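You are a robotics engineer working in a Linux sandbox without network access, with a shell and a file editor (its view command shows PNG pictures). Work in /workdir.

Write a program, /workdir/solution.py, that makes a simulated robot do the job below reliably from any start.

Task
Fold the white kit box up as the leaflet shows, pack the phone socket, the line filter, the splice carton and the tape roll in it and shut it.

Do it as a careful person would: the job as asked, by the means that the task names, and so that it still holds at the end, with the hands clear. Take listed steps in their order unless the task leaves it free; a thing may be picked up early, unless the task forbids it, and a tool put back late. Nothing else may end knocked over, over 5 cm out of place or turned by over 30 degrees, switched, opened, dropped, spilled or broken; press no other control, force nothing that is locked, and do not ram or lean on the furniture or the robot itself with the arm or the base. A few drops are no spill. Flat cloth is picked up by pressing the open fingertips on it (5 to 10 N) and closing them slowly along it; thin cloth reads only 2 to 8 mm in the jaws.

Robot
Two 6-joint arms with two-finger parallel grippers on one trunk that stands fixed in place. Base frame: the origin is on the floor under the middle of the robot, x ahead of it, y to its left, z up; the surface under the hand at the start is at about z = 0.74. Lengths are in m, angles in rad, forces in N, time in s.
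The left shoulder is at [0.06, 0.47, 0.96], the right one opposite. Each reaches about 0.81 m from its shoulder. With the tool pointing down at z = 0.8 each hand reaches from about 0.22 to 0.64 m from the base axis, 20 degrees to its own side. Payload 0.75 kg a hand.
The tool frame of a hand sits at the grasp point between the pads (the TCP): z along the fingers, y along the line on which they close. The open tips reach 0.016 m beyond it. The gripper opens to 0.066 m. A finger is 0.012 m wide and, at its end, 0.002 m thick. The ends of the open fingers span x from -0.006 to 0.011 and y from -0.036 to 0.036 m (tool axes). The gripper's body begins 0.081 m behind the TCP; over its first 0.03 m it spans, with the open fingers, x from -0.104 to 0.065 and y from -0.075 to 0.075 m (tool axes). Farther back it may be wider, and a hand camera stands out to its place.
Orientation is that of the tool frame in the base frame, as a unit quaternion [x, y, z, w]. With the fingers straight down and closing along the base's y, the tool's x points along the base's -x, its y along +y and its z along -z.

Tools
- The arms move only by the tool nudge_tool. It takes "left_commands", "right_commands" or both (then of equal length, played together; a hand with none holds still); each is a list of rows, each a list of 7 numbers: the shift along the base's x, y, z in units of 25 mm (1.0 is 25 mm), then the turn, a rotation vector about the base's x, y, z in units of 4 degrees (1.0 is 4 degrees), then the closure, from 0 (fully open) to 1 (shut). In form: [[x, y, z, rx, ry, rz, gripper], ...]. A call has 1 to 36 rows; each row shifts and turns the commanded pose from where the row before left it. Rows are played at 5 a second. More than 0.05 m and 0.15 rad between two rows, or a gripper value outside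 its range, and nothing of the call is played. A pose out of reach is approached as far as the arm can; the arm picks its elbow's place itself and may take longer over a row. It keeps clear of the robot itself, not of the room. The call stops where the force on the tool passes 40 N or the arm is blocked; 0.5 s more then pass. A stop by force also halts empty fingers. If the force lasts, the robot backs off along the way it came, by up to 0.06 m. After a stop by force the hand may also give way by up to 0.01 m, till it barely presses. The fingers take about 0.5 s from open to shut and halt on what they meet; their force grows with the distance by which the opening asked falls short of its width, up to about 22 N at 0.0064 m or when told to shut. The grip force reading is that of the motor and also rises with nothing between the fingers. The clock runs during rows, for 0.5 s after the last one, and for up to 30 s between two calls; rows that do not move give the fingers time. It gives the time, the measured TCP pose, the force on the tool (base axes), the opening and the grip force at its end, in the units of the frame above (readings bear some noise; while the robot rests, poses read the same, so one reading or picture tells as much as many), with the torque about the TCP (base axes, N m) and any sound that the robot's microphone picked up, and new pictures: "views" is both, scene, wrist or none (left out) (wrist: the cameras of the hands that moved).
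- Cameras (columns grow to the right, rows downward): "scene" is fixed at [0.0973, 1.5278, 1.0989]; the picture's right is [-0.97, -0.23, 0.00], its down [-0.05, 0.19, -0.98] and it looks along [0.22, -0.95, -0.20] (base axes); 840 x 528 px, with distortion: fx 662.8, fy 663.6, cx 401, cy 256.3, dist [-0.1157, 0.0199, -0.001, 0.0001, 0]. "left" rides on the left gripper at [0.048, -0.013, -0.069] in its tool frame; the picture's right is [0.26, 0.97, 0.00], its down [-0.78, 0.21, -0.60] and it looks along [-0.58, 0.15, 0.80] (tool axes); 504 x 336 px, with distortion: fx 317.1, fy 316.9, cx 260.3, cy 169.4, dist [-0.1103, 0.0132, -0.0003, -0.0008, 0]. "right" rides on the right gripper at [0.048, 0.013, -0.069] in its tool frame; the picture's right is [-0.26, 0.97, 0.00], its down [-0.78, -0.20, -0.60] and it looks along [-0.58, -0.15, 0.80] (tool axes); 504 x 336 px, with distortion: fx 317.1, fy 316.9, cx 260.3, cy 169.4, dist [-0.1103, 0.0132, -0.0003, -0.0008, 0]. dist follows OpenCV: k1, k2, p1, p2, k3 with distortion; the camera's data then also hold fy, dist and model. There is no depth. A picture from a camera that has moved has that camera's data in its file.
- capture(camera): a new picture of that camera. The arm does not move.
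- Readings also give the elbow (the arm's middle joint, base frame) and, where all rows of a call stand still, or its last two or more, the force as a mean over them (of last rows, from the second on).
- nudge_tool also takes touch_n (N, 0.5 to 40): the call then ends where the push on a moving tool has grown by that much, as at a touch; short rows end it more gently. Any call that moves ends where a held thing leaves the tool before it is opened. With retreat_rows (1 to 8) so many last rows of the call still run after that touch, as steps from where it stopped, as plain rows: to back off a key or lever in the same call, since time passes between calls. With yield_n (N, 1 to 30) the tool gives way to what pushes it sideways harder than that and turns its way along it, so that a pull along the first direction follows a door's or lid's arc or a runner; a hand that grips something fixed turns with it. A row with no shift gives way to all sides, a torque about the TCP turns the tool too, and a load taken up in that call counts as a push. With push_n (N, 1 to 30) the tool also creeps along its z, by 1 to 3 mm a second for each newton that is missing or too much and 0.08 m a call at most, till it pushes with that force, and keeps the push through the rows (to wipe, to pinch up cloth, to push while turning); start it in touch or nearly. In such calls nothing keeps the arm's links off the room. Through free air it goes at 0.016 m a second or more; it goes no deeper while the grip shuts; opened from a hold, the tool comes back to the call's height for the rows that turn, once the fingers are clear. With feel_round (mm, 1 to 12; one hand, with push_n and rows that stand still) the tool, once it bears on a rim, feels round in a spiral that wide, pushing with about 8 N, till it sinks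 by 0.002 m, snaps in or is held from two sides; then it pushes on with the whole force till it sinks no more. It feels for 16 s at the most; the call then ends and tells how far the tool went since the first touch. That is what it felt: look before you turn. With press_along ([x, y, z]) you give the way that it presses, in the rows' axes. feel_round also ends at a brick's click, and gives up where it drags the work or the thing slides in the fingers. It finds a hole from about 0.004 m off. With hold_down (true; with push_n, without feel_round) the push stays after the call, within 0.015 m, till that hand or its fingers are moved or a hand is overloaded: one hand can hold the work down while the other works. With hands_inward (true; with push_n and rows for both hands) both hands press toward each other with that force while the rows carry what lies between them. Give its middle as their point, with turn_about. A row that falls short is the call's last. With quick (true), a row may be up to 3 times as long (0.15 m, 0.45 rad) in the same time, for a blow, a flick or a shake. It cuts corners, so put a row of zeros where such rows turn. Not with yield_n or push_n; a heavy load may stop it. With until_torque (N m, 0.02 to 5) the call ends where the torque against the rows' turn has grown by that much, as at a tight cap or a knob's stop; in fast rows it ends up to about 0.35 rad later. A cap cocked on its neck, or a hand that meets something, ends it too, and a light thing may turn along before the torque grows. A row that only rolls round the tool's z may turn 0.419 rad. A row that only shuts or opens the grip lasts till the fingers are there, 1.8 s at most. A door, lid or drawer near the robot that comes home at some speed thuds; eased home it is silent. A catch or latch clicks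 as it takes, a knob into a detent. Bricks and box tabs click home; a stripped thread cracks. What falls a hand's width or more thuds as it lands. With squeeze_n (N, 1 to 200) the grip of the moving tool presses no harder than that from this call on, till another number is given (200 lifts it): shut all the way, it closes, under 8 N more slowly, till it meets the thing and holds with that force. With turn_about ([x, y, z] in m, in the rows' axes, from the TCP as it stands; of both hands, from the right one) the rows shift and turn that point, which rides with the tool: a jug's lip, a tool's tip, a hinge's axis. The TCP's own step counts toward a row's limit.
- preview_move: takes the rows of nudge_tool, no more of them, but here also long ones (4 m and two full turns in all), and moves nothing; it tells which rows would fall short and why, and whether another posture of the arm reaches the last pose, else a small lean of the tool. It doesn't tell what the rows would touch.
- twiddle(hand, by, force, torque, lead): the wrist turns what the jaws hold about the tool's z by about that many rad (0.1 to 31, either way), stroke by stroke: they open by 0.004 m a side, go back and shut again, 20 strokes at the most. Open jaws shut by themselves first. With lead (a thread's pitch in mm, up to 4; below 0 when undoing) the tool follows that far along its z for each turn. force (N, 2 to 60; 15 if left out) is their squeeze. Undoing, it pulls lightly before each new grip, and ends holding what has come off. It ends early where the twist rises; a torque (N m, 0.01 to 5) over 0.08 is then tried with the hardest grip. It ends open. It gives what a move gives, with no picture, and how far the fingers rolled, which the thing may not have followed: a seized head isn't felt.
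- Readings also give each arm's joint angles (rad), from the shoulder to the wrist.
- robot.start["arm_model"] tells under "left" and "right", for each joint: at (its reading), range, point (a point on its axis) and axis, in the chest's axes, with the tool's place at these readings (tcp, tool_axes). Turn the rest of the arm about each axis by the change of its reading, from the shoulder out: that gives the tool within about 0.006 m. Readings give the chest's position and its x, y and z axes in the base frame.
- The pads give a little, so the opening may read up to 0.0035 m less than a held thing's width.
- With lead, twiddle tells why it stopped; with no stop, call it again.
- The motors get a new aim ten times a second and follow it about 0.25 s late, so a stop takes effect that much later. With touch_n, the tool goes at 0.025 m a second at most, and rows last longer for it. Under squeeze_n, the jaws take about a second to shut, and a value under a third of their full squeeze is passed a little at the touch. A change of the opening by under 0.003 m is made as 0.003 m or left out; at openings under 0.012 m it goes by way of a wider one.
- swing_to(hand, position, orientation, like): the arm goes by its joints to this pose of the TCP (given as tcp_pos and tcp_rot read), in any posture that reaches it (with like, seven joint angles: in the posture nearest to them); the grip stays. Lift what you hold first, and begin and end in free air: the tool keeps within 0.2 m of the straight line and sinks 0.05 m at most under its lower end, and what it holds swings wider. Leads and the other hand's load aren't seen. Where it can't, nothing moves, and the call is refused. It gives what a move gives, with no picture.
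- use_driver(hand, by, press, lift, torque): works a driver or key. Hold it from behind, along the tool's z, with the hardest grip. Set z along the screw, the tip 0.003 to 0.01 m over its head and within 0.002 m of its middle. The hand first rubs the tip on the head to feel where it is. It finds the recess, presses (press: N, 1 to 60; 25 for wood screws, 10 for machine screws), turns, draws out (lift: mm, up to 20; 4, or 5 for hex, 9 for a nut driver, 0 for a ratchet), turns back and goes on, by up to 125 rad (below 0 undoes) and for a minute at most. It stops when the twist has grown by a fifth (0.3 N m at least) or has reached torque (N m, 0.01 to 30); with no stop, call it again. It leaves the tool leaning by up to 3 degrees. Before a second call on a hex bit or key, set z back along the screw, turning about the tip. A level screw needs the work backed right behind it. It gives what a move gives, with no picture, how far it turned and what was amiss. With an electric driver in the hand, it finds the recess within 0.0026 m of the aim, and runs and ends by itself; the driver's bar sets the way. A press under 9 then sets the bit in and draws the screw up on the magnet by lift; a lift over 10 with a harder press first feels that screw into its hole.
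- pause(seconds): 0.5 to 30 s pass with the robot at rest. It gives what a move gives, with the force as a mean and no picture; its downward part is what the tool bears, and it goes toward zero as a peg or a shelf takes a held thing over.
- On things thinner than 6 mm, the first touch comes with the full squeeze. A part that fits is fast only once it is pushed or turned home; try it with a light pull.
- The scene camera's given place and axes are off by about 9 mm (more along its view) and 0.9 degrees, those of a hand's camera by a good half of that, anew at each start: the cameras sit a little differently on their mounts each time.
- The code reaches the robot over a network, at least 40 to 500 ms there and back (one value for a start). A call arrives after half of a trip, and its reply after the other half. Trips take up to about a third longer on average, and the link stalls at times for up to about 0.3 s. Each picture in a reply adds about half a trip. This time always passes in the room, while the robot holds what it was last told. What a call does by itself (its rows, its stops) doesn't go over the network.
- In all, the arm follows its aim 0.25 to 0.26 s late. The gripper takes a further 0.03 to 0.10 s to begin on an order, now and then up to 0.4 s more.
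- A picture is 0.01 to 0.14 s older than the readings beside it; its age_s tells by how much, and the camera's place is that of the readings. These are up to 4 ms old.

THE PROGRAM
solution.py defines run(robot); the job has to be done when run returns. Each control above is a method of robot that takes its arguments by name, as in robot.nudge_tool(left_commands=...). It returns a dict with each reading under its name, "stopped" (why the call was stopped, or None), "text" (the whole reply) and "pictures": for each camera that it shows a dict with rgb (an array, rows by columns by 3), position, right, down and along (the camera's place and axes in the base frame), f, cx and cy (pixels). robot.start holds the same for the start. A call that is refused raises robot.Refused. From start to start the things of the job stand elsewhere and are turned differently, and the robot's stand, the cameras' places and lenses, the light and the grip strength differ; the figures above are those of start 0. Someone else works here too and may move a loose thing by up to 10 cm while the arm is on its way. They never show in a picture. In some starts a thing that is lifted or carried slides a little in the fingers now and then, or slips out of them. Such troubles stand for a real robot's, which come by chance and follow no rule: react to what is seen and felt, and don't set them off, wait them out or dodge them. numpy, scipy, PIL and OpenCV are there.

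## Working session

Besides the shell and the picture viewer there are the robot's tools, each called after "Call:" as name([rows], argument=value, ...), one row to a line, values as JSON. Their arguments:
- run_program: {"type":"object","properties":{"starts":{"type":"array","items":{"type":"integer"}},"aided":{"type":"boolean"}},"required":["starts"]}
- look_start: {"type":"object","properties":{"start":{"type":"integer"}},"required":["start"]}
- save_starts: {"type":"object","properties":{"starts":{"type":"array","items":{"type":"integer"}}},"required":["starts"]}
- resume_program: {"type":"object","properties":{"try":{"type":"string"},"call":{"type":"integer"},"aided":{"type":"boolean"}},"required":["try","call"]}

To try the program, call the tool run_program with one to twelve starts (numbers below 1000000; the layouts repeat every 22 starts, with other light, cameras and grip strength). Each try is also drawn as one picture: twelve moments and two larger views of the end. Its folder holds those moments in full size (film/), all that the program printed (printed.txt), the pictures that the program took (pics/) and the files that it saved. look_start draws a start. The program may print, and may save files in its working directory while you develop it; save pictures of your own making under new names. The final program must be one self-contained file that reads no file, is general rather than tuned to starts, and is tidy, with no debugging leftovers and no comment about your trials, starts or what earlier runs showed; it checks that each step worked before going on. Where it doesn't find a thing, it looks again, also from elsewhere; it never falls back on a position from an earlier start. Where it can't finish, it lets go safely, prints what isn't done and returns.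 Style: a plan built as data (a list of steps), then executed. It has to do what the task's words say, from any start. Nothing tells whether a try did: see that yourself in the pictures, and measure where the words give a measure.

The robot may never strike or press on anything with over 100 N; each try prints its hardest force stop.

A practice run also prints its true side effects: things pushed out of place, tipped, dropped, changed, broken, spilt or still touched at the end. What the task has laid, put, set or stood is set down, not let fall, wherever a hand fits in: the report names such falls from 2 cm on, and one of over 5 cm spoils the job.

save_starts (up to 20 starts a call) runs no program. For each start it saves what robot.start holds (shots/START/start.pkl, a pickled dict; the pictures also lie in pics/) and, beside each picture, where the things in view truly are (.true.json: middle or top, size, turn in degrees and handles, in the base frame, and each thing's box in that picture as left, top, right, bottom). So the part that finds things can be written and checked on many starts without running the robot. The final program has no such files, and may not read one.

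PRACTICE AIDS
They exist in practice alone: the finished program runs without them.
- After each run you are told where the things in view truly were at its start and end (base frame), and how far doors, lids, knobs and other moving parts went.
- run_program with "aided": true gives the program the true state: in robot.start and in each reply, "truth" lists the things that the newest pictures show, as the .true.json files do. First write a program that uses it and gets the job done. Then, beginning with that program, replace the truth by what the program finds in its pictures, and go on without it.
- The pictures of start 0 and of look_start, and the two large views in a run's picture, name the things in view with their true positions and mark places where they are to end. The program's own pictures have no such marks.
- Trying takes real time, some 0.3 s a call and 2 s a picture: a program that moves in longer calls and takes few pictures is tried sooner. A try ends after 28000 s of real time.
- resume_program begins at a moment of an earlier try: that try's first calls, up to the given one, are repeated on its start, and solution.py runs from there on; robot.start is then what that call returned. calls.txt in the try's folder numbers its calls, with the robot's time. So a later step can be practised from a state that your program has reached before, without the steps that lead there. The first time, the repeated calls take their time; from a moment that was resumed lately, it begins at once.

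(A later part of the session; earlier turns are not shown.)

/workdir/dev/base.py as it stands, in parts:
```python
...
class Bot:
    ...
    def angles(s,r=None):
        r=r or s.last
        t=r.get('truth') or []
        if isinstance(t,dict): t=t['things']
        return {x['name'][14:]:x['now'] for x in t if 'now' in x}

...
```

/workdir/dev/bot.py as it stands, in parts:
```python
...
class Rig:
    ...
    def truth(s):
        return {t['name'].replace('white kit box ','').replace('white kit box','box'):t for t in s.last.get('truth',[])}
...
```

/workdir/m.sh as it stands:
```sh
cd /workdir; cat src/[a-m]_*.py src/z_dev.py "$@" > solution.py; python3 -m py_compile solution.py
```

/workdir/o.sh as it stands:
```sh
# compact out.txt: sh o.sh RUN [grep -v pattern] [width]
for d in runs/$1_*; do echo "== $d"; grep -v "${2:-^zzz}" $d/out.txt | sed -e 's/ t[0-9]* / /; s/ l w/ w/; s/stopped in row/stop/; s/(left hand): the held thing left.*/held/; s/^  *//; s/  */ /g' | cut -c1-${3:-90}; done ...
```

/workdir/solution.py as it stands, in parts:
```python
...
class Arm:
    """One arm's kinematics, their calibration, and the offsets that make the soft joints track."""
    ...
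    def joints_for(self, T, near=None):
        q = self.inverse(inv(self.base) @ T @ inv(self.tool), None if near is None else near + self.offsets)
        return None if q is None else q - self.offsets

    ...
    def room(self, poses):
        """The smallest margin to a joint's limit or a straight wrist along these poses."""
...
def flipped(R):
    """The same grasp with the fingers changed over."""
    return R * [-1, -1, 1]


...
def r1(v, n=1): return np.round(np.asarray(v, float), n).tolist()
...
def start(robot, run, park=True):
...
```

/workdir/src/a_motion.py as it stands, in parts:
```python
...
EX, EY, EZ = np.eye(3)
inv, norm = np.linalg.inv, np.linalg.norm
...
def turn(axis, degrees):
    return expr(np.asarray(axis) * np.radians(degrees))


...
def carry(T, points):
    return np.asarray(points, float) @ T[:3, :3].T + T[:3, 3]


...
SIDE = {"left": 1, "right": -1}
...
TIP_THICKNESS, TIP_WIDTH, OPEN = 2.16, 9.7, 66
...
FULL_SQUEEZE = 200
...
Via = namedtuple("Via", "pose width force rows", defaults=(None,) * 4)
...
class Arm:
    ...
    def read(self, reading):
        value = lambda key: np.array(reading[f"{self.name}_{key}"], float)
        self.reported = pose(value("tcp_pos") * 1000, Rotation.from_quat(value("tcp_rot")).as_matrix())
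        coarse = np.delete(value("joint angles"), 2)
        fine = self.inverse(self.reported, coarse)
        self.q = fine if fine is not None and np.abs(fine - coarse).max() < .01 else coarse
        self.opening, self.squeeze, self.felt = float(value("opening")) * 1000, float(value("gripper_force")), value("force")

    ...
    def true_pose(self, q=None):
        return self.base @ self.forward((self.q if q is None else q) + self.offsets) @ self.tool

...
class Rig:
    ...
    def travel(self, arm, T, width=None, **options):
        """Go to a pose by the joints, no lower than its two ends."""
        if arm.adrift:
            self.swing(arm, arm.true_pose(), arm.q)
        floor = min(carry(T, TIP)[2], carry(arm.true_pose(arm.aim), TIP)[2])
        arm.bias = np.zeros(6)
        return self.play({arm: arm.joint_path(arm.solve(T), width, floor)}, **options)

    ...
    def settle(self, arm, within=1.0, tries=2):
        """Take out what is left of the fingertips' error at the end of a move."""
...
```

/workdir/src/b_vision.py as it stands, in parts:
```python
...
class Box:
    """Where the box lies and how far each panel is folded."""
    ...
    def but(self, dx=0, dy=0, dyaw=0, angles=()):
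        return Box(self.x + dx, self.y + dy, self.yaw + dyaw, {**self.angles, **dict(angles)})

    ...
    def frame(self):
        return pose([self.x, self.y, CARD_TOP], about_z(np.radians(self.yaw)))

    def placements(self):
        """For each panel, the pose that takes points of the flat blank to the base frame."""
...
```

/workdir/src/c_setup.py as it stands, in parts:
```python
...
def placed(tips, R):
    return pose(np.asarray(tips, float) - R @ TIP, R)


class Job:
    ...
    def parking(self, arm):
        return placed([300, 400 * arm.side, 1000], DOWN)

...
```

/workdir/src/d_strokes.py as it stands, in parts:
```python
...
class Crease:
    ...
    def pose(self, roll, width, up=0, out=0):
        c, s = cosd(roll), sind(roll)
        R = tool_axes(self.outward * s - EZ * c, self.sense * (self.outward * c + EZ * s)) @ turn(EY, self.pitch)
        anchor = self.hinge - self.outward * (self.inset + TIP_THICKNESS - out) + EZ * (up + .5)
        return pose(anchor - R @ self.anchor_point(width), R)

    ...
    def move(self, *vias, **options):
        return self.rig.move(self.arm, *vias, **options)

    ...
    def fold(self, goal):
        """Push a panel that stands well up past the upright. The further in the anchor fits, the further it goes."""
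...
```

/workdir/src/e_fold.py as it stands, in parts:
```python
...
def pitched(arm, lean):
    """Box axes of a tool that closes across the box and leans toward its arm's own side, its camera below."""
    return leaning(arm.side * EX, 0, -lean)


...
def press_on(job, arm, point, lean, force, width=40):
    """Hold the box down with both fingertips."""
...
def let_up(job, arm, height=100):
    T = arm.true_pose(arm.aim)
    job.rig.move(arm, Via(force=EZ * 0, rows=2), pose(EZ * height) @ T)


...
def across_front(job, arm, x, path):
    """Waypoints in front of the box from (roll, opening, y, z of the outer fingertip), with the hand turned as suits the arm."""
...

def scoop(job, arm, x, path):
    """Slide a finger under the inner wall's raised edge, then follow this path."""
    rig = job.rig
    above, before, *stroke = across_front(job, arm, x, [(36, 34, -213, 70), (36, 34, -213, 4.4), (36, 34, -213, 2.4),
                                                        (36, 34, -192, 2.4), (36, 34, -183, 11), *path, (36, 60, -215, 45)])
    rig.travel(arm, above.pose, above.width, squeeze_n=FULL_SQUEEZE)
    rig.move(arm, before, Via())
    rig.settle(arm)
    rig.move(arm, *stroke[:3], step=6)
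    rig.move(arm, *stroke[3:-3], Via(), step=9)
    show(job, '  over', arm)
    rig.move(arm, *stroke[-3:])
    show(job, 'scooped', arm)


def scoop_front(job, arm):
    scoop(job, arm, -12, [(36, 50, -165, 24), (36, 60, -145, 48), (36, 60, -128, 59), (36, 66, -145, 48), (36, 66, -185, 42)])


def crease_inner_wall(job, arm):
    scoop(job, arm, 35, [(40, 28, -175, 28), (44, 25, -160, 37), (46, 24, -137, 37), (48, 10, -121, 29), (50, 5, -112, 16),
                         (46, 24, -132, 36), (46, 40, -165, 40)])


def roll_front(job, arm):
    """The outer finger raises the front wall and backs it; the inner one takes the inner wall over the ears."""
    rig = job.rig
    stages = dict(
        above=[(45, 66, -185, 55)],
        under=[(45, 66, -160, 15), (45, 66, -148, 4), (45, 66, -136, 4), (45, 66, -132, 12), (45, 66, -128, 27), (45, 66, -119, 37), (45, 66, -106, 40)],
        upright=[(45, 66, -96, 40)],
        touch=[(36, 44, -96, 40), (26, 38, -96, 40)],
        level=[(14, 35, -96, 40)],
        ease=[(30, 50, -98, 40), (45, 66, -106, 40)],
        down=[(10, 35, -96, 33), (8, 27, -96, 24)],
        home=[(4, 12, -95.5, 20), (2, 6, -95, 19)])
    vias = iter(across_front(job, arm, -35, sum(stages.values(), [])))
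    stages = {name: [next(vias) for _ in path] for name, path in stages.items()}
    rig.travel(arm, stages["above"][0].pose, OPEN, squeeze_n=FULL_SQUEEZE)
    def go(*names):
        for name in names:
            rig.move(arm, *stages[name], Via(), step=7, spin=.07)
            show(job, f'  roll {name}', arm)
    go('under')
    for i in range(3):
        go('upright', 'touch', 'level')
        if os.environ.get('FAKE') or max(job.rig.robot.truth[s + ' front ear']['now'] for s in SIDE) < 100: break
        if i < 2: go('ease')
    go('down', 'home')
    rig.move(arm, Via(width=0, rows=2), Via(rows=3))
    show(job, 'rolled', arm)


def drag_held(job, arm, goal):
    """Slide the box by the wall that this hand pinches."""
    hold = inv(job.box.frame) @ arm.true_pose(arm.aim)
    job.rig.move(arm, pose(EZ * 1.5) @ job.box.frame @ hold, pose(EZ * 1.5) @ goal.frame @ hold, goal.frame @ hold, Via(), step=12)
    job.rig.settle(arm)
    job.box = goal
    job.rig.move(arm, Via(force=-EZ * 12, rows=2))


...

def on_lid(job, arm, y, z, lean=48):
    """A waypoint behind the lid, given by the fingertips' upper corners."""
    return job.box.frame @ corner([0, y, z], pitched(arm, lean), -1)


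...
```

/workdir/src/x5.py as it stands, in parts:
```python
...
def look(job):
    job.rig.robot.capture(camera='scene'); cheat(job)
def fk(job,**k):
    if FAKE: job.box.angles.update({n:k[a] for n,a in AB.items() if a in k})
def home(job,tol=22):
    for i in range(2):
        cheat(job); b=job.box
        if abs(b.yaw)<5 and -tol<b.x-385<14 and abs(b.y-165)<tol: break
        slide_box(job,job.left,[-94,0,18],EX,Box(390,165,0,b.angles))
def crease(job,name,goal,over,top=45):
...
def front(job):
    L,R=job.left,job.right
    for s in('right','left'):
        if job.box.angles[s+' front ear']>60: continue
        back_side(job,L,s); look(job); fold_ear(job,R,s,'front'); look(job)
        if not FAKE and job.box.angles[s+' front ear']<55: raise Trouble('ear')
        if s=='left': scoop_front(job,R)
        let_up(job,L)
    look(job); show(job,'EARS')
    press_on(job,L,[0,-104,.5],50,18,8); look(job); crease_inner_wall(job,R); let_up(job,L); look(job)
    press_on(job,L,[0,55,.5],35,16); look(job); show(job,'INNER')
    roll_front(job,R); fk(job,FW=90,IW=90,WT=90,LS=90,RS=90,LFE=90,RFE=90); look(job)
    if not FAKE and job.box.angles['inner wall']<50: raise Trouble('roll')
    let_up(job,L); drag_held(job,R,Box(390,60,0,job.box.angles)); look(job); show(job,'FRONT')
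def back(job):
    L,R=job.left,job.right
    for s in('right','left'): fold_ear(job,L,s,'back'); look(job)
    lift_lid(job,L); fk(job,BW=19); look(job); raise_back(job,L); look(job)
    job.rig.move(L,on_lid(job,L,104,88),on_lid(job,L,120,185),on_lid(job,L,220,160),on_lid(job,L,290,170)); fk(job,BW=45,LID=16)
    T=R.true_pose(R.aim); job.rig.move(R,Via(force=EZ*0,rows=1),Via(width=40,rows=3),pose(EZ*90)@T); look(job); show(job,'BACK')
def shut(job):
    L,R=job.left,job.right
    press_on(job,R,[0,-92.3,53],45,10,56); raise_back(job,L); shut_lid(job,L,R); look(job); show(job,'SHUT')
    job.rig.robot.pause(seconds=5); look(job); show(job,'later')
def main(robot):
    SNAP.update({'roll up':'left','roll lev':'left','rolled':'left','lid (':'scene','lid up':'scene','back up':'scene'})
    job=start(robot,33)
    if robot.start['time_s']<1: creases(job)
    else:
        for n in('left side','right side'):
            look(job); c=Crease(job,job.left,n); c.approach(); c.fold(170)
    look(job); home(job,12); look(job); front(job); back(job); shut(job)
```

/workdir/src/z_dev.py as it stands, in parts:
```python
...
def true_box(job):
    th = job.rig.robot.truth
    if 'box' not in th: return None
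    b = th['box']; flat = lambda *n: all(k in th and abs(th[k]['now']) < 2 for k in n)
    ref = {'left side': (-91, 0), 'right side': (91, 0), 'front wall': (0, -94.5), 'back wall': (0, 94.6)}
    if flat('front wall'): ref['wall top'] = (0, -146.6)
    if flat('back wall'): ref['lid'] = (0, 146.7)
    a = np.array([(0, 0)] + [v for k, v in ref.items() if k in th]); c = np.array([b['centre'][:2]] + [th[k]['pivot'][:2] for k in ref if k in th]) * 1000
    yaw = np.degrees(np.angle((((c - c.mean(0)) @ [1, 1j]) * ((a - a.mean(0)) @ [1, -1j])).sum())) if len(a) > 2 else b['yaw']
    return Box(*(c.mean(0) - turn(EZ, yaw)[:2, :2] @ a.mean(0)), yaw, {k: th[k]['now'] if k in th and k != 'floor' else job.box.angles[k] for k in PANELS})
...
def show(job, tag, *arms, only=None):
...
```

```bash
cd /workdir && python3 - <<'E'
s=open('src/e_fold.py').read()
a=s.index('def scoop(job'); b=s.index('def drag_held')
s=s[:a]+'''def crease_inner_wall(job, arm):
    """Slide a finger under the inner wall's raised edge and push the wall past the upright."""
    rig = job.rig
    above, before, *stroke = across_front(job, arm, 0, [
        (36, 34, -213, 70), (36, 34, -213, 4.4), (36, 34, -213, 2.4), (36, 34, -192, 2.4), (36, 34, -183, 11),
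        (40, 42, -172, 24), (44, 44, -155, 32), (44, 44, -136, 31), (44, 50, -160, 34), (40, 60, -200, 42), (36, 60, -215, 55)])
    rig.travel(arm, above.pose, above.width, squeeze_n=FULL_SQUEEZE)
    rig.move(arm, before, Via())
    rig.settle(arm)
    rig.move(arm, *stroke[:3], step=6)
    rig.move(arm, *stroke[3:-3], Via(), step=9)
    show(job, '  over', arm)
    rig.move(arm, *stroke[-3:])
    show(job, 'creased', arm)


def roll_front(job, arm):
    """The outer finger raises the front wall and backs it; the inner one takes the inner wall over the ears."""
    rig = job.rig
    stages = dict(
        above=[(45, 66, -205, 45)],
        under=[(45, 66, -180, 12), (45, 66, -158, 5), (45, 66, -146, 8), (45, 66, -135, 18)],
        rise=[(45, 66, -128, 28), (48, 66, -119, 37), (50, 66, -106, 41)],
        upright=[(50, 66, -96, 42)],
        touch=[(42, 48, -96, 42), (28, 41, -96, 42)],
        level=[(12, 35, -96, 42)],
        ease=[(30, 50, -98, 42), (50, 66, -106, 41)],
        down=[(10, 33, -96, 33), (8, 25, -96, 24)],
        home=[(4, 12, -95.5, 20), (2, 6, -95, 19)])
    vias = iter(across_front(job, arm, -10, sum(stages.values(), [])))
    stages = {name: [next(vias) for _ in path] for name, path in stages.items()}
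    rig.travel(arm, stages["above"][0].pose, OPEN, squeeze_n=FULL_SQUEEZE)
    def go(*names):
        for name in names:
            rig.move(arm, *stages[name], Via(), step=7, spin=.07)
            show(job, f'  roll {name}', arm)
    go('under', 'rise')
    for i in range(3):
        go('upright', 'touch', 'level')
        if os.environ.get('FAKE') or max(job.rig.robot.truth[s + ' front ear']['now'] for s in SIDE) < 97: break
        if i < 2: go('ease')
    go('down', 'home')
    rig.move(arm, Via(width=0, rows=2), Via(rows=3))
    show(job, 'rolled', arm)


'''+s[b:]
open('src/e_fold.py','w').write(s)
s=open('src/x5.py').read()
s=s.replace("c.fold(170)","c.fold(158)").replace("        if s=='left': scoop_front(job,R)\n","").replace("[0,-104,.5],50,18,8","[0,-116,.5],50,18,8")
s=s.replace("abs(b.y-165)<tol","abs(b.y-Y)<tol").replace("Box(390,165,0,b.angles)","Box(390,Y,0,b.angles)").replace("def home(job,tol=22):","def home(job,tol=22,Y=165):").replace("look(job); home(job,12); look(job); front","look(job); home(job,12,130); look(job); front")
open('src/x5.py','w').write(s)
E
sh m.sh src/x5.py && python3 fake.py 14 | grep 'way\|~\|real\|Trouble'
```

```text
  way (0, False) 0.44
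  way (-28, False) 0.27
real 2 sim None
```

Call:
resume_program(try="038_start14", call=310, aided=true)

```text
start 14: the program ran to its end; ended at 911 s after 121 calls; force stops 1, the hardest at 52 N; side effects: kit box front is still touched; kit box inner is still touched; picture: runs/046_start14/film.png
truly, at the start (base frame, m): white kit box middle [0.421, 0.092, 0.741], turned 6.0 degrees; phone socket middle [0.322, -0.235, 0.752], turned -99.0 degrees; white kit box inside top [0.421, 0.093, 0.742], turned 6.0 degrees; line filter middle [0.441, -0.206, 0.751], turned -88.0 degrees; splice carton middle [0.549, -0.219, 0.752], turned -80.0 degrees; tape roll middle [0.652, -0.23, 0.749], turned -173.0 degrees; white kit box inner wall middle [0.44, -0.084, 0.741], turned to -0.0 degrees (shut 90.0, open 0.0); white kit box left side middle [0.304, 0.079, 0.741], turned to 0.0 degrees (shut 90.0, open 0.0); white kit box wall top middle [0.437, -0.057, 0.741], turned to -0.0 degrees (shut 90.0, open 0.0); white kit box left front ear middle [0.318, -0.041, 0.741], turned to -0.0 degrees (shut 90.0, open 0.0); white kit box front wall middle [0.434, -0.028, 0.741], turned to -0.0 degrees (shut 90.0, open 0.0); white kit box left back ear middle [0.292, 0.199, 0.741], turned to 0.0 degrees (shut 90.0, open 0.0); white kit box back wall middle [0.408, 0.212, 0.741], turned to -0.0 degrees (shut 90.0, open 0.0); white kit box right front ear middle [0.55, -0.017, 0.741], turned to -0.0 degrees (shut 90.0, open 0.0); white kit box left lid wing middle [0.287, 0.32, 0.741], turned to 0.0 degrees (shut 90.0, open 0.0); white kit box right side middle [0.537, 0.104, 0.741], turned to 0.0 degrees (shut 90.0, open 0.0)
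truly, at the end (base frame, m): white kit box middle [0.384, 0.072, 0.741], turned 1.0 degrees; phone socket middle [0.322, -0.235, 0.752], turned -99.0 degrees; white kit box inside top [0.384, 0.073, 0.742], turned 1.0 degrees; line filter middle [0.441, -0.206, 0.751], turned -88.0 degrees; splice carton middle [0.549, -0.219, 0.752], turned -80.0 degrees; tape roll middle [0.652, -0.23, 0.749], turned -173.0 degrees; white kit box wall top middle [0.386, -0.021, 0.793], turned to 83.4 degrees (shut 90.0, open 0.0); white kit box inner wall middle [0.386, -0.014, 0.768], turned to 86.6 degrees (shut 90.0, open 0.0); white kit box front wall middle [0.386, -0.023, 0.767], turned to 89.1 degrees (shut 90.0, open 0.0); white kit box lid flap middle [0.377, 0.401, 0.763], turned to 89.4 degrees (shut 90.0, open 0.0); white kit box left side middle [0.293, 0.07, 0.767], turned to 90.5 degrees (shut 90.0, open 0.0); white kit box right side middle [0.475, 0.074, 0.767], turned to 90.5 degrees (shut 90.0, open 0.0); white kit box lid middle [0.379, 0.31, 0.742], turned to -3.7 degrees (shut 90.0, open 0.0); white kit box right lid wing middle [0.465, 0.316, 0.763], turned to 93.9 degrees (shut 90.0, open 0.0); white kit box left lid wing middle [0.29, 0.312, 0.763], turned to 87.8 degrees (shut 90.0, open 0.0); white kit box left back ear middle [0.319, 0.163, 0.766], turned to 89.9 degrees (shut 90.0, open 0.0)
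truly, parts that move: white kit box inner wall turns from 90 (shut) to 0 (open) degrees: -0 at the start, -0 to 86.6 on the way, 86.6 at the end; white kit box left side turns from 90 (shut) to 0 (open) degrees: 0 at the start, 0 to 149.3 on the way, 90.5 at the end; white kit box wall top turns from 90 (shut) to 0 (open) degrees: -0 at the start, -0 to 92.7 on the way, 83.4 at the end; white kit box left front ear turns from 90 (shut) to 0 (open) degrees: -0 at the start, -8.7 to 136.6 on the way, 89.6 at the end; white kit box front wall turns from 90 (shut) to 0 (open) degrees: -0 at the start, -0.1 to 90.7 on the way, 89.1 at the end; white kit box left back ear turns from 90 (shut) to 0 (open) degrees: 0 at the start, -26.2 to 169.2 on the way, 89.9 at the end; white kit box back wall turns from 90 (shut) to 0 (open) degrees: -0 at the start, -0.4 to 0.2 on the way, -0.2 at the end; white kit box right front ear turns from 90 (shut) to 0 (open) degrees: -0 at the start, -25 to 133.7 on the way, 89.6 at the end
```

```bash
cd /workdir && sh o.sh 046 'held c\|way\|~\|\^\|File' 130
```

```text
== runs/046_start14
over 158 i43 w19 d44.1 c10 w19.4 g1 F26 | 4.3,-2.4,0.3 LS149
! 11 stop 1 held
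up d48.5 c13 w58.8 g0 F5 | 13.2,-3.3,0.8 LS81
over 158 i50 w22 d46.6 c21 w21.7 g0 F20 | -5.1,1.1,0.3 RS148
up d51.1 c23 w65.6 g0 F5 | -9.9,2.3,-0.0 RS83
pinched c27 l[-96,2,17] w0.8 g33 F5 | -5.2,-0.5,-0.3 LS90 RS83 LFE-9 RFE-7 LBE-9 RBE-7 IW7
slid c31 l[-94,-3,88] w55.8 g0 F6 | -4.3,-1.9,-0.1 LS81 RS83 LFE-9 RFE-7 LBE-9 RBE-7 IW7
swept 48 16 c41 r[87,-65,30] w45.6 g0 F14 | 0.3,0.0,-0.0 LS81 RS78 RFE134 LBE-9 RBE-7 IW7 RW94
right front ear c42 r[87,-113,93] w51.6 g0 F8 | 0.3,0.0,-0.0 LS81 RS77 RFE67 LBE-9 RBE-7 IW7 RW94
swept 22 8 c52 r[-87,-65,29] w45.6 g0 F14 | 0.0,0.2,0.0 LS77 RS77 LFE137 RFE67 LBE-10 RBE-7 IW7 LW88
left front ear c53 r[-87,-114,91] w51.6 g0 F6 | 0.0,0.2,0.0 LS74 RS77 LFE69 RFE67 LBE-10 RBE-7 IW7 LW88
EARS c56 | 0.0,0.0,-0.0 LS74 RS77 LFE69 RFE67 LBE-10 RBE-7 IW7
over c67 r[5,-125,47] w43.0 g0 F12 | 0.0,-0.0,0.0 LS74 RS77 LFE69 RFE67 LBE-10 RBE-7 IW25
creased c68 r[0,-191,74] w59.8 g0 F11 | 0.0,-0.0,0.0 LS74 RS77 LFE69 RFE67 LBE-10 RBE-7 IW11
INNER c75 | -0.0,0.0,0.0 LS74 RS77 LFE69 RFE67 LBE-10 RBE-7 WT39 IW11
roll under c77 r[-3,-124,35] w66.0 g0 F13 | 1.0,0.4,0.3 LS74 RS77 LFE69 RFE67 LBE-10 RBE-7 FW10 WT54 IW11
roll rise c78 r[-1,-88,77] w65.5 g0 F12 | 2.2,1.7,1.1 LS72 RS72 LFE82 RFE83 LBE-10 RBE-7 FW70 WT59 IW11
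roll upright c80 r[-1,-75,80] w65.1 g0 F14 | 2.2,1.7,1.1 LS72 RS72 LFE98 RFE97 LBE-10 RBE-7 FW84 WT50 IW10
roll touch c81 r[-2,-76,65] w40.3 g0 F12 | 2.2,1.7,1.1 LS76 RS77 LFE101 RFE100 LBE-10 RBE-7 FW87 WT52 IW12
roll level c83 r[-2,-76,60] w34.0 g0 F13 | 2.2,1.7,1.1 LS83 RS84 LFE100 RFE98 LBE-10 RBE-7 FW88 WT63 IW17
roll ease c84 r[-9,-86,64] w63.7 g0 F3 | 2.2,1.7,1.1 LS82 RS84 LFE87 RFE87 LBE-10 RBE-7 FW73 WT39 IW10
roll upright c86 r[-8,-77,66] w63.8 g1 F12 | 2.2,1.7,1.1 LS82 RS84 LFE89 RFE89 LBE-10 RBE-7 FW85 WT39 IW10
roll touch c87 r[-6,-77,57] w40.5 g0 F13 | 2.2,1.7,1.1 LS84 RS84 LFE95 RFE95 LBE-10 RBE-7 FW90 WT52 IW18
roll level c89 r[-7,-78,50] w34.8 g1 F14 | 2.2,1.7,1.1 LS87 RS87 LFE96 RFE96 LBE-10 RBE-7 FW91 WT68 IW23
roll down c90 r[-5,-83,33] w23.0 g2 F13 | 2.8,1.9,1.2 LS89 RS89 LFE92 RFE92 LBE-10 RBE-7 FW90 WT85 IW54
roll home c91 r[-4,-89,31] w10.7 g29 F15 | 2.8,1.9,1.2 LS89 RS90 LFE90 RFE90 LBE-10 RBE-7 FW89 WT93 IW73
rolled c93 r[-4,-89,31] w10.7 g29 F14 | 2.8,1.9,1.2 LS89 RS90 LFE90 RFE90 LBE-10 RBE-7 FW89 WT92 IW74
FRONT c100 | 0.0,-0.0,0.0 LS89 RS89 LBE-10 RBE-7 WT87 IW81 LW88 RW94
swept 22 8 c103 l[86,66,30] w45.6 g0 F10 | 0.0,-0.0,0.0 LS89 RS90 LBE-10 RBE139 WT87 IW82 LW88 RW94
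pressed c104 l[89,64,29] w9.3 g0 F10 | -0.3,0.0,-0.1 LS89 RS91 LBE-10 RBE170 WT87 IW82 LW88 RW94
right back ear c106 l[82,113,89] w52.2 g0 F5 | -0.3,-0.2,-0.1 LS89 RS91 LBE-10 RBE90 WT87 IW82 LW88 RW94
swept 22 8 c110 l[-84,66,29] w46.3 g0 F8 | 0.3,-0.2,0.1 LS89 RS91 LBE137 RBE90 WT86 IW82 LW88 RW94
pressed c111 l[-87,65,29] w9.6 g1 F6 | 0.2,-0.4,-0.2 LS91 RS90 LBE169 RBE90 WT86 IW83 LW88 RW94
left back ear c113 l[-80,115,90] w51.9 g0 F5 | 0.2,-0.4,-0.2 LS91 RS90 LBE90 RBE90 WT86 IW83 LW88 RW94
lifted c117 l[-1,240,184] w0.8 g33 F10 | 0.0,-0.2,-0.0 LS90 RS90 LBE90 RBE90 WT86 IW83 LID13 LW88 RW94 FL88
lid lifted c118 l[-1,290,148] w49.8 g0 F5 | 0.0,-0.6,-0.3 LS90 RS90 LBE90 RBE90 WT84 IW86 LID-4 LW88 RW94 FL89
! 121 stop 5 (left hand): the force on the tool passed its limit at 52 N (the readings are from after the stop); the commanded pos
; look(job)
rig.move(arm, arc(275, rest - 8), arc(215, rest - 7), *[arc(np.interp(a, [20, 84], [208, 188]), a) for a in np.linspace(rest, 85, 
return self.play({arm: arm.path(vias, step, spin)}, **options)
raise Trouble(f"a move was stopped: {self.reply['stopped'] or 'out of reach'}")
<run_path>.Trouble: a move was stopped: stop 5 (left hand): the force on the tool passed its limit at 52 N (the readings are from 

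real 431 sim 911.2
12:42:27
```

View /workdir/runs/046_start14/film.png

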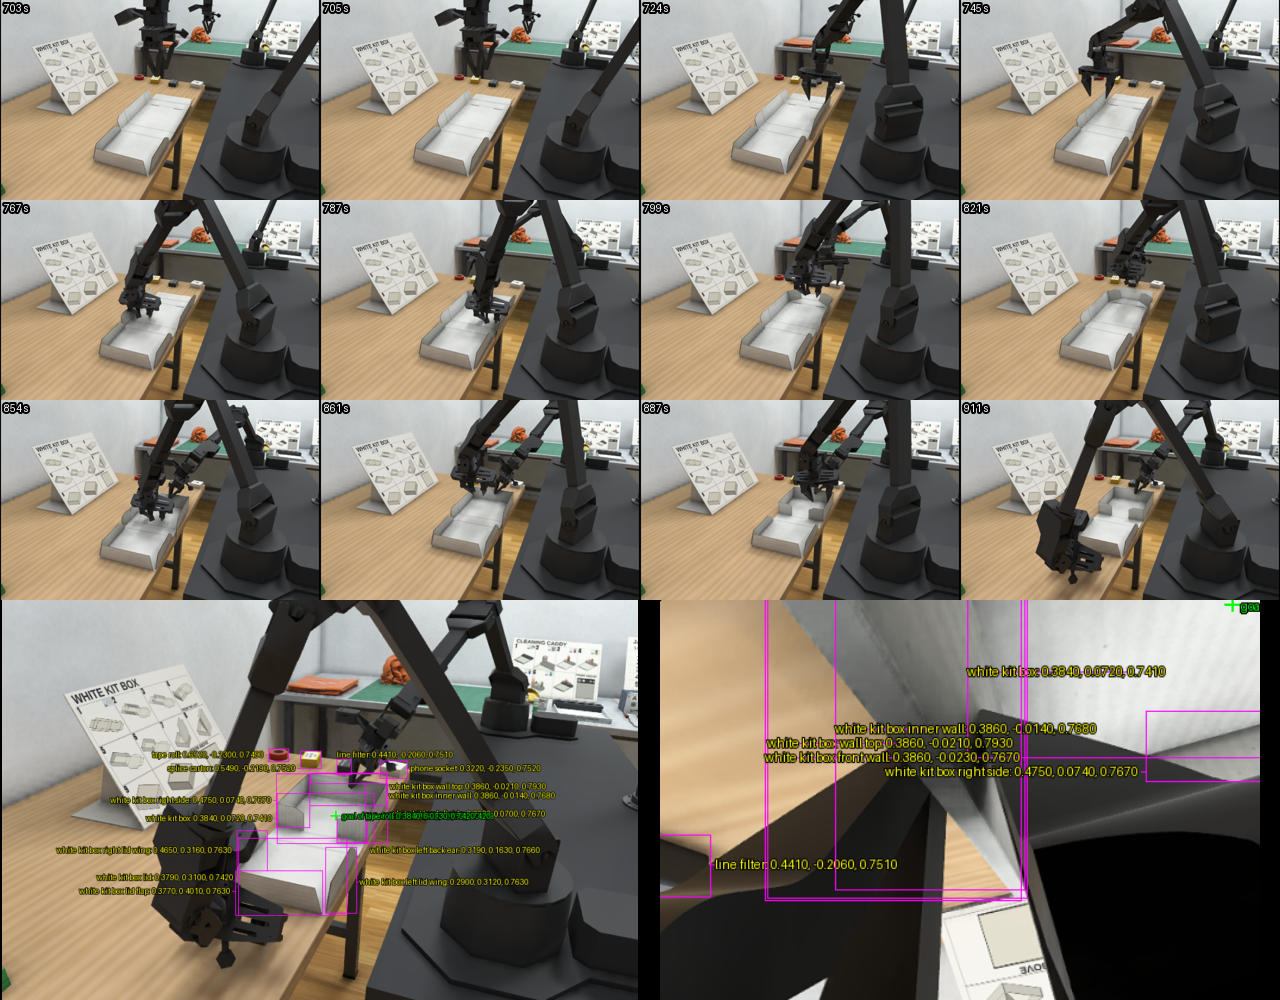

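```bash
cd /workdir; tail -32 runs/046_start14/calls.txt | cut -c1-200; grep -n '!' runs/046_start14/out.txt; ls runs/046_start14/pics | tail -20; python3 - <<'E'
import pickle
L=pickle.load(open('runs/046_start14/log.pkl','rb'))
for i in (91,93,100,116,117,118,119):
    n,k,r=L[i]; print(i,n,{t['name'][14:]:(t.get('now'),t.get('tilt')) for t in r.get('truth',[]) if 'box' in t['name']}, r.get('sound'))
print(L[93][2]['text'])
E
```

```text
400 850.6 s nudge_tool
401 851.9 s nudge_tool
402 853.5 s nudge_tool
403 853.6 s capture
404 853.7 s capture
405 855.7 s nudge_tool
406 858.1 s nudge_tool
407 859.0 s nudge_tool
408 860.0 s nudge_tool
409 861.0 s nudge_tool
410 861.0 s capture
411 863.1 s nudge_tool
412 864.4 s nudge_tool
413 867.6 s nudge_tool
414 870.0 s nudge_tool
415 871.4 s nudge_tool
416 873.9 s nudge_tool
417 874.0 s capture
418 876.2 s nudge_tool
419 877.8 s nudge_tool
420 880.8 s nudge_tool
421 883.2 s nudge_tool
422 884.6 s nudge_tool
423 887.2 s nudge_tool
424 887.3 s capture
425 891.4 s nudge_tool
426 894.9 s nudge_tool
427 898.8 s nudge_tool
428 903.1 s nudge_tool
429 903.2 s capture
430 909.6 s nudge_tool
431 911.2 s nudge_tool
2:   ! 11 stopped in row 1 (left hand): the held thing left the tool; the commanded pose is now the measured one
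43:   ! 121 stopped in row 5 (left hand): the force on the tool passed its limit at 52 N (the readings are from after the stop); the commanded pose is now the mea
441_left.json
441_left.png
444_left.json
444_left.png
447_left.json
447_left.png
450_left.json
450_left.png
454_left.json
454_left.png
455_scene.json
455_scene.png
461_scene.json
461_scene.png
468_scene.json
468_scene.png
475_scene.json
475_scene.png
480_scene.json
480_scene.png
91 nudge_tool {'': (None, 0), 'inside': (None, None), 'wall top': (92.7, None), 'inner wall': (72.9, None), 'front wall': (89.2, None), 'left front ear': (89.6, None), 'back wall': (0.2, None), 'right front ear': (89.6, None), 'left side': (89.4, None), 'right side': (89.5, None), 'right back ear': (-7.1, None), 'left back ear': (-9.5, None)} None
93 capture {'': (None, 0), 'inside': (None, None), 'wall top': (92.2, None), 'inner wall': (73.5, None), 'front wall': (89.2, None), 'left front ear': (89.6, None), 'back wall': (0.2, None), 'right front ear': (89.6, None), 'left side': (89.4, None), 'right side': (89.5, None), 'right back ear': (-7.1, None), 'left back ear': (-9.5, None)} None
100 capture {'': (None, 0), 'inside': (None, None), 'wall top': (87.0, None), 'inner wall': (81.3, None), 'back wall': (-0.2, None), 'left side': (89.4, None), 'right back ear': (-7.1, None), 'left back ear': (-9.5, None), 'right side': (89.4, None), 'lid': (0.0, None), 'right lid wing': (94.0, None), 'left lid wing': (87.8, None)} None
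116 nudge_tool {'': (None, 0), 'inside': (None, None), 'lid flap': (89.7, None), 'wall top': (85.8, None), 'inner wall': (83.0, None), 'lid': (0.1, None), 'left side': (90.5, None), 'right lid wing': (93.9, None), 'left lid wing': (87.8, None), 'right side': (90.5, None), 'left back ear': (89.9, None), 'right back ear': (89.9, None)} None
117 nudge_tool {'': (None, 1), 'inside': (None, None), 'lid flap': (87.6, None), 'wall top': (85.7, None), 'inner wall': (83.2, None), 'lid': (13.2, None), 'left side': (90.5, None), 'right lid wing': (93.9, None), 'left lid wing': (87.8, None), 'right side': (90.5, None), 'left back ear': (89.9, None), 'right back ear': (89.9, None)} None
118 nudge_tool {'': (None, 1), 'inside': (None, None), 'wall top': (84.1, None), 'inner wall': (85.6, None), 'left side': (90.5, None), 'right side': (90.5, None), 'lid flap': (89.4, None), 'lid': (-3.7, None), 'right lid wing': (93.9, None), 'left lid wing': (87.8, None), 'left back ear': (89.9, None), 'right back ear': (89.9, None)} None
119 capture {'': (None, 1), 'inside': (None, None), 'wall top': (84.1, None), 'inner wall': (85.6, None), 'left side': (90.5, None), 'right side': (90.5, None), 'lid flap': (89.4, None), 'lid': (-3.7, None), 'right lid wing': (93.9, None), 'left lid wing': (87.8, None), 'left back ear': (89.9, None), 'right back ear': (89.9, None)} None
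taken
```

```bash
cd /workdir && python3 - <<'E'
s=open('src/e_fold.py').read()
a=s.index('def roll_front'); b=s.index('def on_lid')
s=s[:a]+'''def roll_front(job, arm):
    """The outer finger raises the front wall and backs it; the inner one takes the inner wall over the ears."""
    rig = job.rig
    stages = dict(
        above=[(45, 66, -205, 45)],
        under=[(45, 66, -190, 20), (45, 66, -168, 22), (45, 66, -150, 42), (45, 66, -124, 58), (45, 66, -150, 30), (45, 66, -152, 11),
               (45, 66, -134, 9)],
        rise=[(45, 66, -128, 27), (48, 66, -119, 36), (50, 66, -106, 40)],
        upright=[(50, 66, -95, 41)],
        level=[(42, 48, -95, 41), (28, 41, -95, 41), (12, 35, -95.5, 41)],
        ease=[(30, 50, -98, 41), (50, 66, -106, 40)],
        down=[(10, 33, -96, 33), (8, 26, -96, 24), (4, 23, -96, 13), (0, 22, -97, 7)],
        home=[(0, 4, -94.5, 7)],
        loose=[(0, 16, -100, 8), (0, 16, -100, 30)])
    vias = iter(across_front(job, arm, -10, sum(stages.values(), [])))
    stages = {name: [next(vias) for _ in path] for name, path in stages.items()}
    rig.travel(arm, stages["above"][0].pose, OPEN, squeeze_n=FULL_SQUEEZE)
    def go(*names):
        for name in names:
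            rig.move(arm, *stages[name], Via(), step=7, spin=.07)
            show(job, f'  roll {name}', arm)
    go('under', 'rise')
    for i in range(3):
        go('upright', 'level')
        if os.environ.get('FAKE') or max(job.rig.robot.truth[s + ' front ear']['now'] for s in SIDE) < 97: break
        if i < 2: go('ease')
    go('down')
    rig.move(arm, stages['home'][0]._replace(width=0, rows=6), Via(rows=5))
    show(job, 'rolled', arm)
    go('loose')
    rig.move(arm, Via(width=0, rows=3), Via(rows=2))


def drag_held(job, arm, goal):
    """Slide the box by the wall that this hand pinches."""
    hold = inv(job.box.frame) @ arm.true_pose(arm.aim)
    job.rig.move(arm, pose(EZ * 1.5) @ job.box.frame @ hold, pose(EZ * 1.5) @ goal.frame @ hold, goal.frame @ hold, Via(), step=12)
    job.rig.settle(arm)
    job.box = goal
    job.rig.move(arm, Via(force=-EZ * 12, rows=2))


def lift_lid(job, arm):
    """Pinch a wing and take the lid up till the back wall stands."""
    rig, box = job.rig, job.box

    def at(wall, lid, up=0):
        T = box.but(angles={"back wall": wall, "lid": lid}).placements()["lid"]
        lean = np.interp(wall + lid, [0, 110], [15, -55])
        return placed(carry(T, [-87.5, 240, 22 + up]), box.frame[:3, :3] @ pitched(arm, lean))
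    rig.travel(arm, at(0, 0, 70), 40, squeeze_n=FULL_SQUEEZE)
    rig.move(arm, at(0, 0), Via(), Via(width=0, rows=4), Via(rows=2))
    rising = [at(wall, np.interp(wall, [0, 20, 90], [0, 10, 16])) for wall in range(10, 91, 10)]
    rig.move(arm, *rising, Via(), step=14)
    show(job, '  lifted', arm)
    rig.move(arm, *rising[:1:-1], Via(), Via(width=40, rows=3), at(30, 11, 55))
    show(job, 'lid lifted', arm)


'''+s[b:]
open('src/e_fold.py','w').write(s)
s=open('src/z_dev.py').read()
s=s.replace("    if 'box' not in th: return None\n","""    if 'box' not in th: return None
    if 'back wall' not in th and 'lid' in th:
        p = (np.array(th['lid']['pivot']) - th['box']['centre']) * 1000; p = turn(EZ, -th['box']['yaw']) @ p; th['back wall'] = dict(now=np.degrees(np.arctan2(p[2], p[1] - 94.6)), pivot=None)
""").replace("for k, v in ref.items() if k in th])","for k, v in ref.items() if k in th and th[k]['pivot'] is not None])").replace("for k in ref if k in th])","for k in ref if k in th and th[k]['pivot'] is not None])")
open('src/z_dev.py','w').write(s)
s=open('src/x5.py').read()
a=s.index("    lift_lid(job,L)"); b=s.index("    T=R.true_pose")
s=s[:a]+"    show(job,'BEARS'); lift_lid(job,L); fk(job,BW=28,LID=0); job.rig.travel(L,job.parking(L)); look(job)\n"+s[b:]
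s=s.replace("press_on(job,R,[0,-92.3,53],45,10,56); raise_back","press_on(job,R,[0,-92.3,53],45,10,56); assert job.box.angles['back wall']>12; raise_back").replace("'lid (':'scene',","'lid (':'scene','lifted':'scene',")
open('src/x5.py','w').write(s)
E
sh m.sh src/x5.py && python3 fake.py 14 | grep 'way\|~\|real\|Trouble\|Error'
```

```text
  way (0, False) 0.44
  way (-28, False) 0.2
                                                        ~~~~^^^^^
                       ~~~~~~~~^^^^^^^
    ~~~~~~~~^^^^^^^^^^^^^^^^^^^^^^^^^^^^^^
                           ~~~~~~~~^^^^^^^^^^^^^^^^^^
    raise Trouble(f"the {self.name} hand does not reach {np.round(T[:3, 3])}")
Trouble: the left hand does not reach [302.  93. 883.]
real 3 sim 515.2
```

```bash
cd /workdir && cat > t1.py <<'E'
import sys,os,pickle
os.environ['FAKE']='1'; os.chdir('/tmp'); exec(open('/workdir/solution.py').read())
d=pickle.load(open('/workdir/shots/14/start.pkl','rb')); L=Arm('left',d); Rr=Arm('right',d)
for by in (40,60,100,130):
  box=Box(390,by,0)
  for l0,l1 in ((15,-55),(15,-40),(0,-30),(20,-20)):
    for fl in (0,1):
      out=[]
      for wall in (0,30,60,75,90):
        lid=np.interp(wall,[0,20,90],[0,10,16]); T=box.but(angles={"back wall":wall,"lid":lid}).placements()["lid"]; lean=np.interp(wall+lid,[0,110],[l0,l1]); R=pitched(L,lean); R=flipped(R) if fl else R
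        P=placed(carry(T,[-87.5,240,22]),R); q=L.joints_for(P); out.append((round(L.room([P]),2), None if q is None else r1(q[3:],1)))
      print(by,l0,l1,fl,[o[0] for o in out],out[-1][1])
E
python3 t1.py
```

```text
40 15 -55 0 [np.float64(0.33), np.float64(0.97), np.float64(0.54), np.float64(0.23), -9] None
40 15 -55 1 [np.float64(0.33), np.float64(0.56), np.float64(0.39), np.float64(0.24), np.float64(-0.21)] [-0.5, 2.4, 2.5]
40 15 -40 0 [np.float64(0.33), np.float64(0.88), np.float64(0.72), np.float64(0.47), np.float64(0.18)] [-0.3, 2.0, -0.5]
40 15 -40 1 [np.float64(0.33), np.float64(0.63), np.float64(0.42), np.float64(0.38), np.float64(0.19)] [-0.3, 2.0, 2.7]
40 0 -30 0 [np.float64(0.48), np.float64(0.97), np.float64(0.75), np.float64(0.57), np.float64(0.39)] [-0.2, 1.8, -0.5]
40 0 -30 1 [np.float64(0.48), np.float64(0.55), np.float64(0.43), np.float64(0.39), np.float64(0.37)] [-0.2, 1.8, 2.7]
40 20 -20 0 [np.float64(0.34), np.float64(0.72), np.float64(0.93), np.float64(0.77), np.float64(0.58)] [-0.2, 1.6, -0.5]
40 20 -20 1 [np.float64(0.33), np.float64(0.72), np.float64(0.52), np.float64(0.43), np.float64(0.38)] [-0.2, 1.6, 2.7]
60 15 -55 0 [np.float64(0.34), np.float64(0.95), np.float64(0.58), np.float64(0.3), np.float64(-0.05)] [-0.4, 2.2, -0.5]
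60 15 -55 1 [np.float64(0.33), np.float64(0.59), np.float64(0.4), np.float64(0.3), np.float64(-0.03)] [-0.4, 2.2, 2.6]
60 15 -40 0 [np.float64(0.34), np.float64(0.86), np.float64(0.75), np.float64(0.52), np.float64(0.26)] [-0.3, 1.9, -0.5]
60 15 -40 1 [np.float64(0.33), np.float64(0.67), np.float64(0.44), np.float64(0.39), np.float64(0.27)] [-0.3, 1.9, 2.7]
60 0 -30 0 [np.float64(0.46), np.float64(0.95), np.float64(0.78), np.float64(0.62), np.float64(0.45)] [-0.2, 1.7, -0.5]
60 0 -30 1 [np.float64(0.46), np.float64(0.58), np.float64(0.45), np.float64(0.4), np.float64(0.37)] [-0.2, 1.7, 2.7]
60 20 -20 0 [np.float64(0.35), np.float64(0.71), np.float64(0.97), np.float64(0.82), np.float64(0.64)] [-0.2, 1.5, -0.5]
60 20 -20 1 [np.float64(0.35), np.float64(0.71), np.float64(0.54), np.float64(0.45), np.float64(0.39)] [-0.2, 1.5, 2.7]
100 15 -55 0 [np.float64(0.35), np.float64(0.9), np.float64(0.66), np.float64(0.4), np.float64(0.13)] [-0.4, 2.1, -0.5]
100 15 -55 1 [np.float64(0.35), np.float64(0.66), np.float64(0.42), np.float64(0.38), np.float64(0.14)] [-0.4, 2.1, 2.7]
100 15 -40 0 [np.float64(0.35), np.float64(0.83), np.float64(0.82), np.float64(0.61), np.float64(0.39)] [-0.3, 1.8, -0.5]
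100 15 -40 1 [np.float64(0.35), np.float64(0.75), np.float64(0.47), np.float64(0.41), np.float64(0.38)] [-0.3, 1.8, 2.7]
100 0 -30 0 [np.float64(0.42), np.float64(0.91), np.float64(0.85), np.float64(0.7), np.float64(0.56)] [-0.2, 1.6, -0.5]
100 0 -30 1 [np.float64(0.42), np.float64(0.66), np.float64(0.48), np.float64(0.43), np.float64(0.39)] [-0.2, 1.6, 2.7]
100 20 -20 0 [np.float64(0.38), np.float64(0.7), np.float64(1.03), np.float64(0.9), np.float64(0.75)] [-0.2, 1.4, -0.5]
100 20 -20 1 [np.float64(0.38), np.float64(0.7), np.float64(0.61), np.float64(0.49), np.float64(0.42)] [-0.2, 1.4, 2.6]
130 15 -55 0 [np.float64(0.37), np.float64(0.87), np.float64(0.71), np.float64(0.47), np.float64(0.23)] [-0.4, 2.0, -0.5]
130 15 -55 1 [np.float64(0.37), np.float64(0.72), np.float64(0.44), np.float64(0.39), np.float64(0.23)] [-0.4, 2.0, 2.7]
130 15 -40 0 [np.float64(0.37), np.float64(0.8), np.float64(0.86), np.float64(0.67), np.float64(0.47)] [-0.3, 1.7, -0.5]
130 15 -40 1 [np.float64(0.37), np.float64(0.8), np.float64(0.51), np.float64(0.42), np.float64(0.38)] [-0.3, 1.7, 2.7]
130 0 -30 0 [np.float64(0.4), np.float64(0.88), np.float64(0.89), np.float64(0.75), np.float64(0.63)] [-0.3, 1.6, -0.5]
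130 0 -30 1 [np.float64(0.4), np.float64(0.72), np.float64(0.52), np.float64(0.45), np.float64(0.4)] [-0.3, 1.6, 2.7]
130 20 -20 0 [np.float64(0.41), np.float64(0.7), np.float64(1.0), np.float64(0.95), np.float64(0.81)] [-0.2, 1.4, -0.5]
130 20 -20 1 [np.float64(0.41), np.float64(0.69), np.float64(0.66), np.float64(0.53), np.float64(0.44)] [-0.2, 1.4, 2.6]
```

```bash
cd /workdir && python3 - <<'E'
s=open('src/e_fold.py').read()
s=s.replace("np.interp(wall + lid, [0, 110], [15, -55])","np.interp(wall + lid, [0, 20, 100], [8, 8, -48])").replace("[-87.5, 240, 22 + up]","[-87.5, 212, 26 + up]").replace("[0, 20, 90], [0, 10, 16])) for wall in range(10, 91, 10)]","[0, 20, 90], [0, 10, 16])) for wall in range(14, 85, 10)]").replace("rising[:1:-1], Via(), Via(width=40, rows=3), at(30, 11, 55)","rising[::-1][:-1], at(24, 0), Via(), Via(width=40, rows=3), at(24, 0, 65)")
open('src/e_fold.py','w').write(s)
s=open('src/x5.py').read()
s=s.replace("let_up(job,L); drag_held(job,R,Box(390,60,0,job.box.angles)); look(job);","job.rig.move(R,Via(force=-EZ*12,rows=2)); let_up(job,L); look(job);")
s=s.replace("    T=R.true_pose(R.aim);","    job.rig.move(R,Via(force=EZ*0,rows=1)); drag_held(job,R,Box(390,60,0,job.box.angles))\n    T=R.true_pose(R.aim);")
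open('src/x5.py','w').write(s)
E
sh m.sh src/x5.py && python3 fake.py 14 | grep 'way\|~\|real\|Trouble\|Error'
```

```text
  way (0, False) 0.44
  way (-28, False) 0.2
real 3 sim None
```

Call:
resume_program(try="038_start14", call=310, aided=true)

```text
start 14: the program ran to its end; ended at 861 s after 96 calls; force stops 0; side effects: kit box is still touched; picture: runs/047_start14/film.png
truly, at the start (base frame, m): white kit box middle [0.421, 0.092, 0.741], turned 6.0 degrees; phone socket middle [0.322, -0.235, 0.752], turned -99.0 degrees; white kit box inside top [0.421, 0.093, 0.742], turned 6.0 degrees; line filter middle [0.441, -0.206, 0.751], turned -88.0 degrees; splice carton middle [0.549, -0.219, 0.752], turned -80.0 degrees; tape roll middle [0.652, -0.23, 0.749], turned -173.0 degrees; white kit box inner wall middle [0.44, -0.084, 0.741], turned to -0.0 degrees (shut 90.0, open 0.0); white kit box left side middle [0.304, 0.079, 0.741], turned to 0.0 degrees (shut 90.0, open 0.0); white kit box wall top middle [0.437, -0.057, 0.741], turned to -0.0 degrees (shut 90.0, open 0.0); white kit box left front ear middle [0.318, -0.041, 0.741], turned to -0.0 degrees (shut 90.0, open 0.0); white kit box front wall middle [0.434, -0.028, 0.741], turned to -0.0 degrees (shut 90.0, open 0.0); white kit box left back ear middle [0.292, 0.199, 0.741], turned to 0.0 degrees (shut 90.0, open 0.0); white kit box back wall middle [0.408, 0.212, 0.741], turned to -0.0 degrees (shut 90.0, open 0.0); white kit box right front ear middle [0.55, -0.017, 0.741], turned to -0.0 degrees (shut 90.0, open 0.0); white kit box left lid wing middle [0.287, 0.32, 0.741], turned to 0.0 degrees (shut 90.0, open 0.0); white kit box right side middle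 [0.537, 0.104, 0.741], turned to 0.0 degrees (shut 90.0, open 0.0)
truly, at the end (base frame, m): white kit box middle [0.386, 0.137, 0.741], turned 1.0 degrees; phone socket middle [0.322, -0.235, 0.752], turned -99.0 degrees; white kit box inside top [0.386, 0.138, 0.742], turned 1.0 degrees; line filter middle [0.441, -0.206, 0.751], turned -88.0 degrees; splice carton middle [0.549, -0.219, 0.752], turned -80.0 degrees; tape roll middle [0.652, -0.23, 0.749], turned -173.0 degrees; white kit box inner wall middle [0.39, -0.005, 0.779], turned to 10.9 degrees (shut 90.0, open 0.0); white kit box front wall middle [0.389, 0.017, 0.745], turned to 8.7 degrees (shut 90.0, open 0.0); white kit box left front ear middle [0.319, 0.033, 0.772], turned to 69.0 degrees (shut 90.0, open 0.0); white kit box back wall middle [0.384, 0.258, 0.741], turned to 0.1 degrees (shut 90.0, open 0.0); white kit box wall top middle [0.39, -0.009, 0.751], turned to 79.5 degrees (shut 90.0, open 0.0); white kit box right front ear middle [0.456, 0.036, 0.77], turned to 68.2 degrees (shut 90.0, open 0.0); white kit box right side middle [0.48, 0.139, 0.767], turned to 83.3 degrees (shut 90.0, open 0.0); white kit box left side middle [0.29, 0.135, 0.766], turned to 77.7 degrees (shut 90.0, open 0.0); white kit box right back ear middle [0.484, 0.259, 0.766], turned to -14.5 degrees (shut 90.0, open 0.0); white kit box left back ear middle [0.282, 0.254, 0.765], turned to -10.5 degrees (shut 90.0, open 0.0)
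truly, parts that move: white kit box inner wall turns from 90 (shut) to 0 (open) degrees: -0 at the start, -0 to 25.2 on the way, 10.9 at the end; white kit box left side turns from 90 (shut) to 0 (open) degrees: 0 at the start, 0 to 147.8 on the way, 77.7 at the end; white kit box wall top turns from 90 (shut) to 0 (open) degrees: -0 at the start, -0 to 148.1 on the way, 79.5 at the end; white kit box left front ear turns from 90 (shut) to 0 (open) degrees: -0 at the start, -10.4 to 135 on the way, 69 at the end; white kit box front wall turns from 90 (shut) to 0 (open) degrees: -0 at the start, -0.1 to 47.3 on the way, 8.7 at the end; white kit box left back ear turns from 90 (shut) to 0 (open) degrees: 0 at the start, -26.8 to 0 on the way, -10.5 at the end; white kit box back wall turns from 90 (shut) to 0 (open) degrees: -0 at the start, -0.1 to 0.2 on the way, 0.1 at the end; white kit box right front ear turns from 90 (shut) to 0 (open) degrees: -0 at the start, -33 to 133.8 on the way, 68.2 at the end
```

```bash
cd /workdir && sh o.sh 047 'held c\|way\|~\|\^\|File' 130 | tail -n +13 | sed 's/LBE-[0-9]* RBE-[0-9]*//'
```

```text
over c69 r[2,-123,49] w42.9 g1 F12 | 0.0,0.2,-0.0 LS73 RS79 LFE68 RFE67  IW25
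creased c70 r[-2,-190,73] w60.1 g0 F11 | 0.0,0.2,-0.0 LS73 RS79 LFE68 RFE67  IW11
INNER c78 | 0.0,-0.0,0.0 LS73 RS79 LFE68 RFE67  WT39 IW11
roll under c80 r[-2,-123,30] w66.0 g0 F18 | 0.8,0.5,0.1 LS73 RS79 LFE68 RFE67  WT86 IW15
roll rise c81 r[-3,-90,70] w66.0 g0 F14 | 0.8,0.4,0.2 LS74 RS81 LFE102 RFE99  FW35 WT98 IW20
roll upright c83 r[-1,-78,74] w65.8 g0 F17 | 0.8,0.6,0.3 LS78 RS84 LFE128 RFE126  FW47 WT99 IW18
roll level c85 r[-2,-79,55] w34.7 g1 F16 | 0.8,0.8,0.3 LS81 RS88 LFE107 RFE95  FW38 WT100 IW19
roll ease c86 r[-6,-86,69] w63.6 g0 F5 | 0.8,1.0,0.2 LS81 RS90 LFE87 RFE84  FW21 WT105 IW19
roll upright c88 r[-5,-76,69] w63.8 g0 F13 | 0.8,1.0,0.2 LS81 RS87 LFE100 RFE106  FW26 WT111 IW18
roll level c90 r[-8,-78,48] w35.2 g0 F13 | 0.6,1.0,0.2 LS80 RS85 LFE90 RFE90  FW18 WT116 IW19
roll down c91 r[-9,-85,14] w22.9 g0 F15 | 0.4,1.0,0.2 LS80 RS85 LFE96 RFE97  FW2 WT148 IW20
rolled c93 r[-9,-89,14] w0.0 g25 F17 | 0.3,1.0,0.2 LS79 RS84 LFE91 RFE88  WT138 IW15
roll loose c94 r[-10,-93,32] w15.9 g0 F15 | 0.0,0.4,0.0 LS78 RS83 LFE69 RFE68  FW8 WT105 IW13
Traceback (most recent call last):
try: main(L)
look(job); home(job,12,130); look(job); front(job); back(job); shut(job)
if not FAKE and job.box.angles['inner wall']<50: raise Trouble('roll')
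<run_path>.Trouble: roll

real 261 sim None
12:51:43
```

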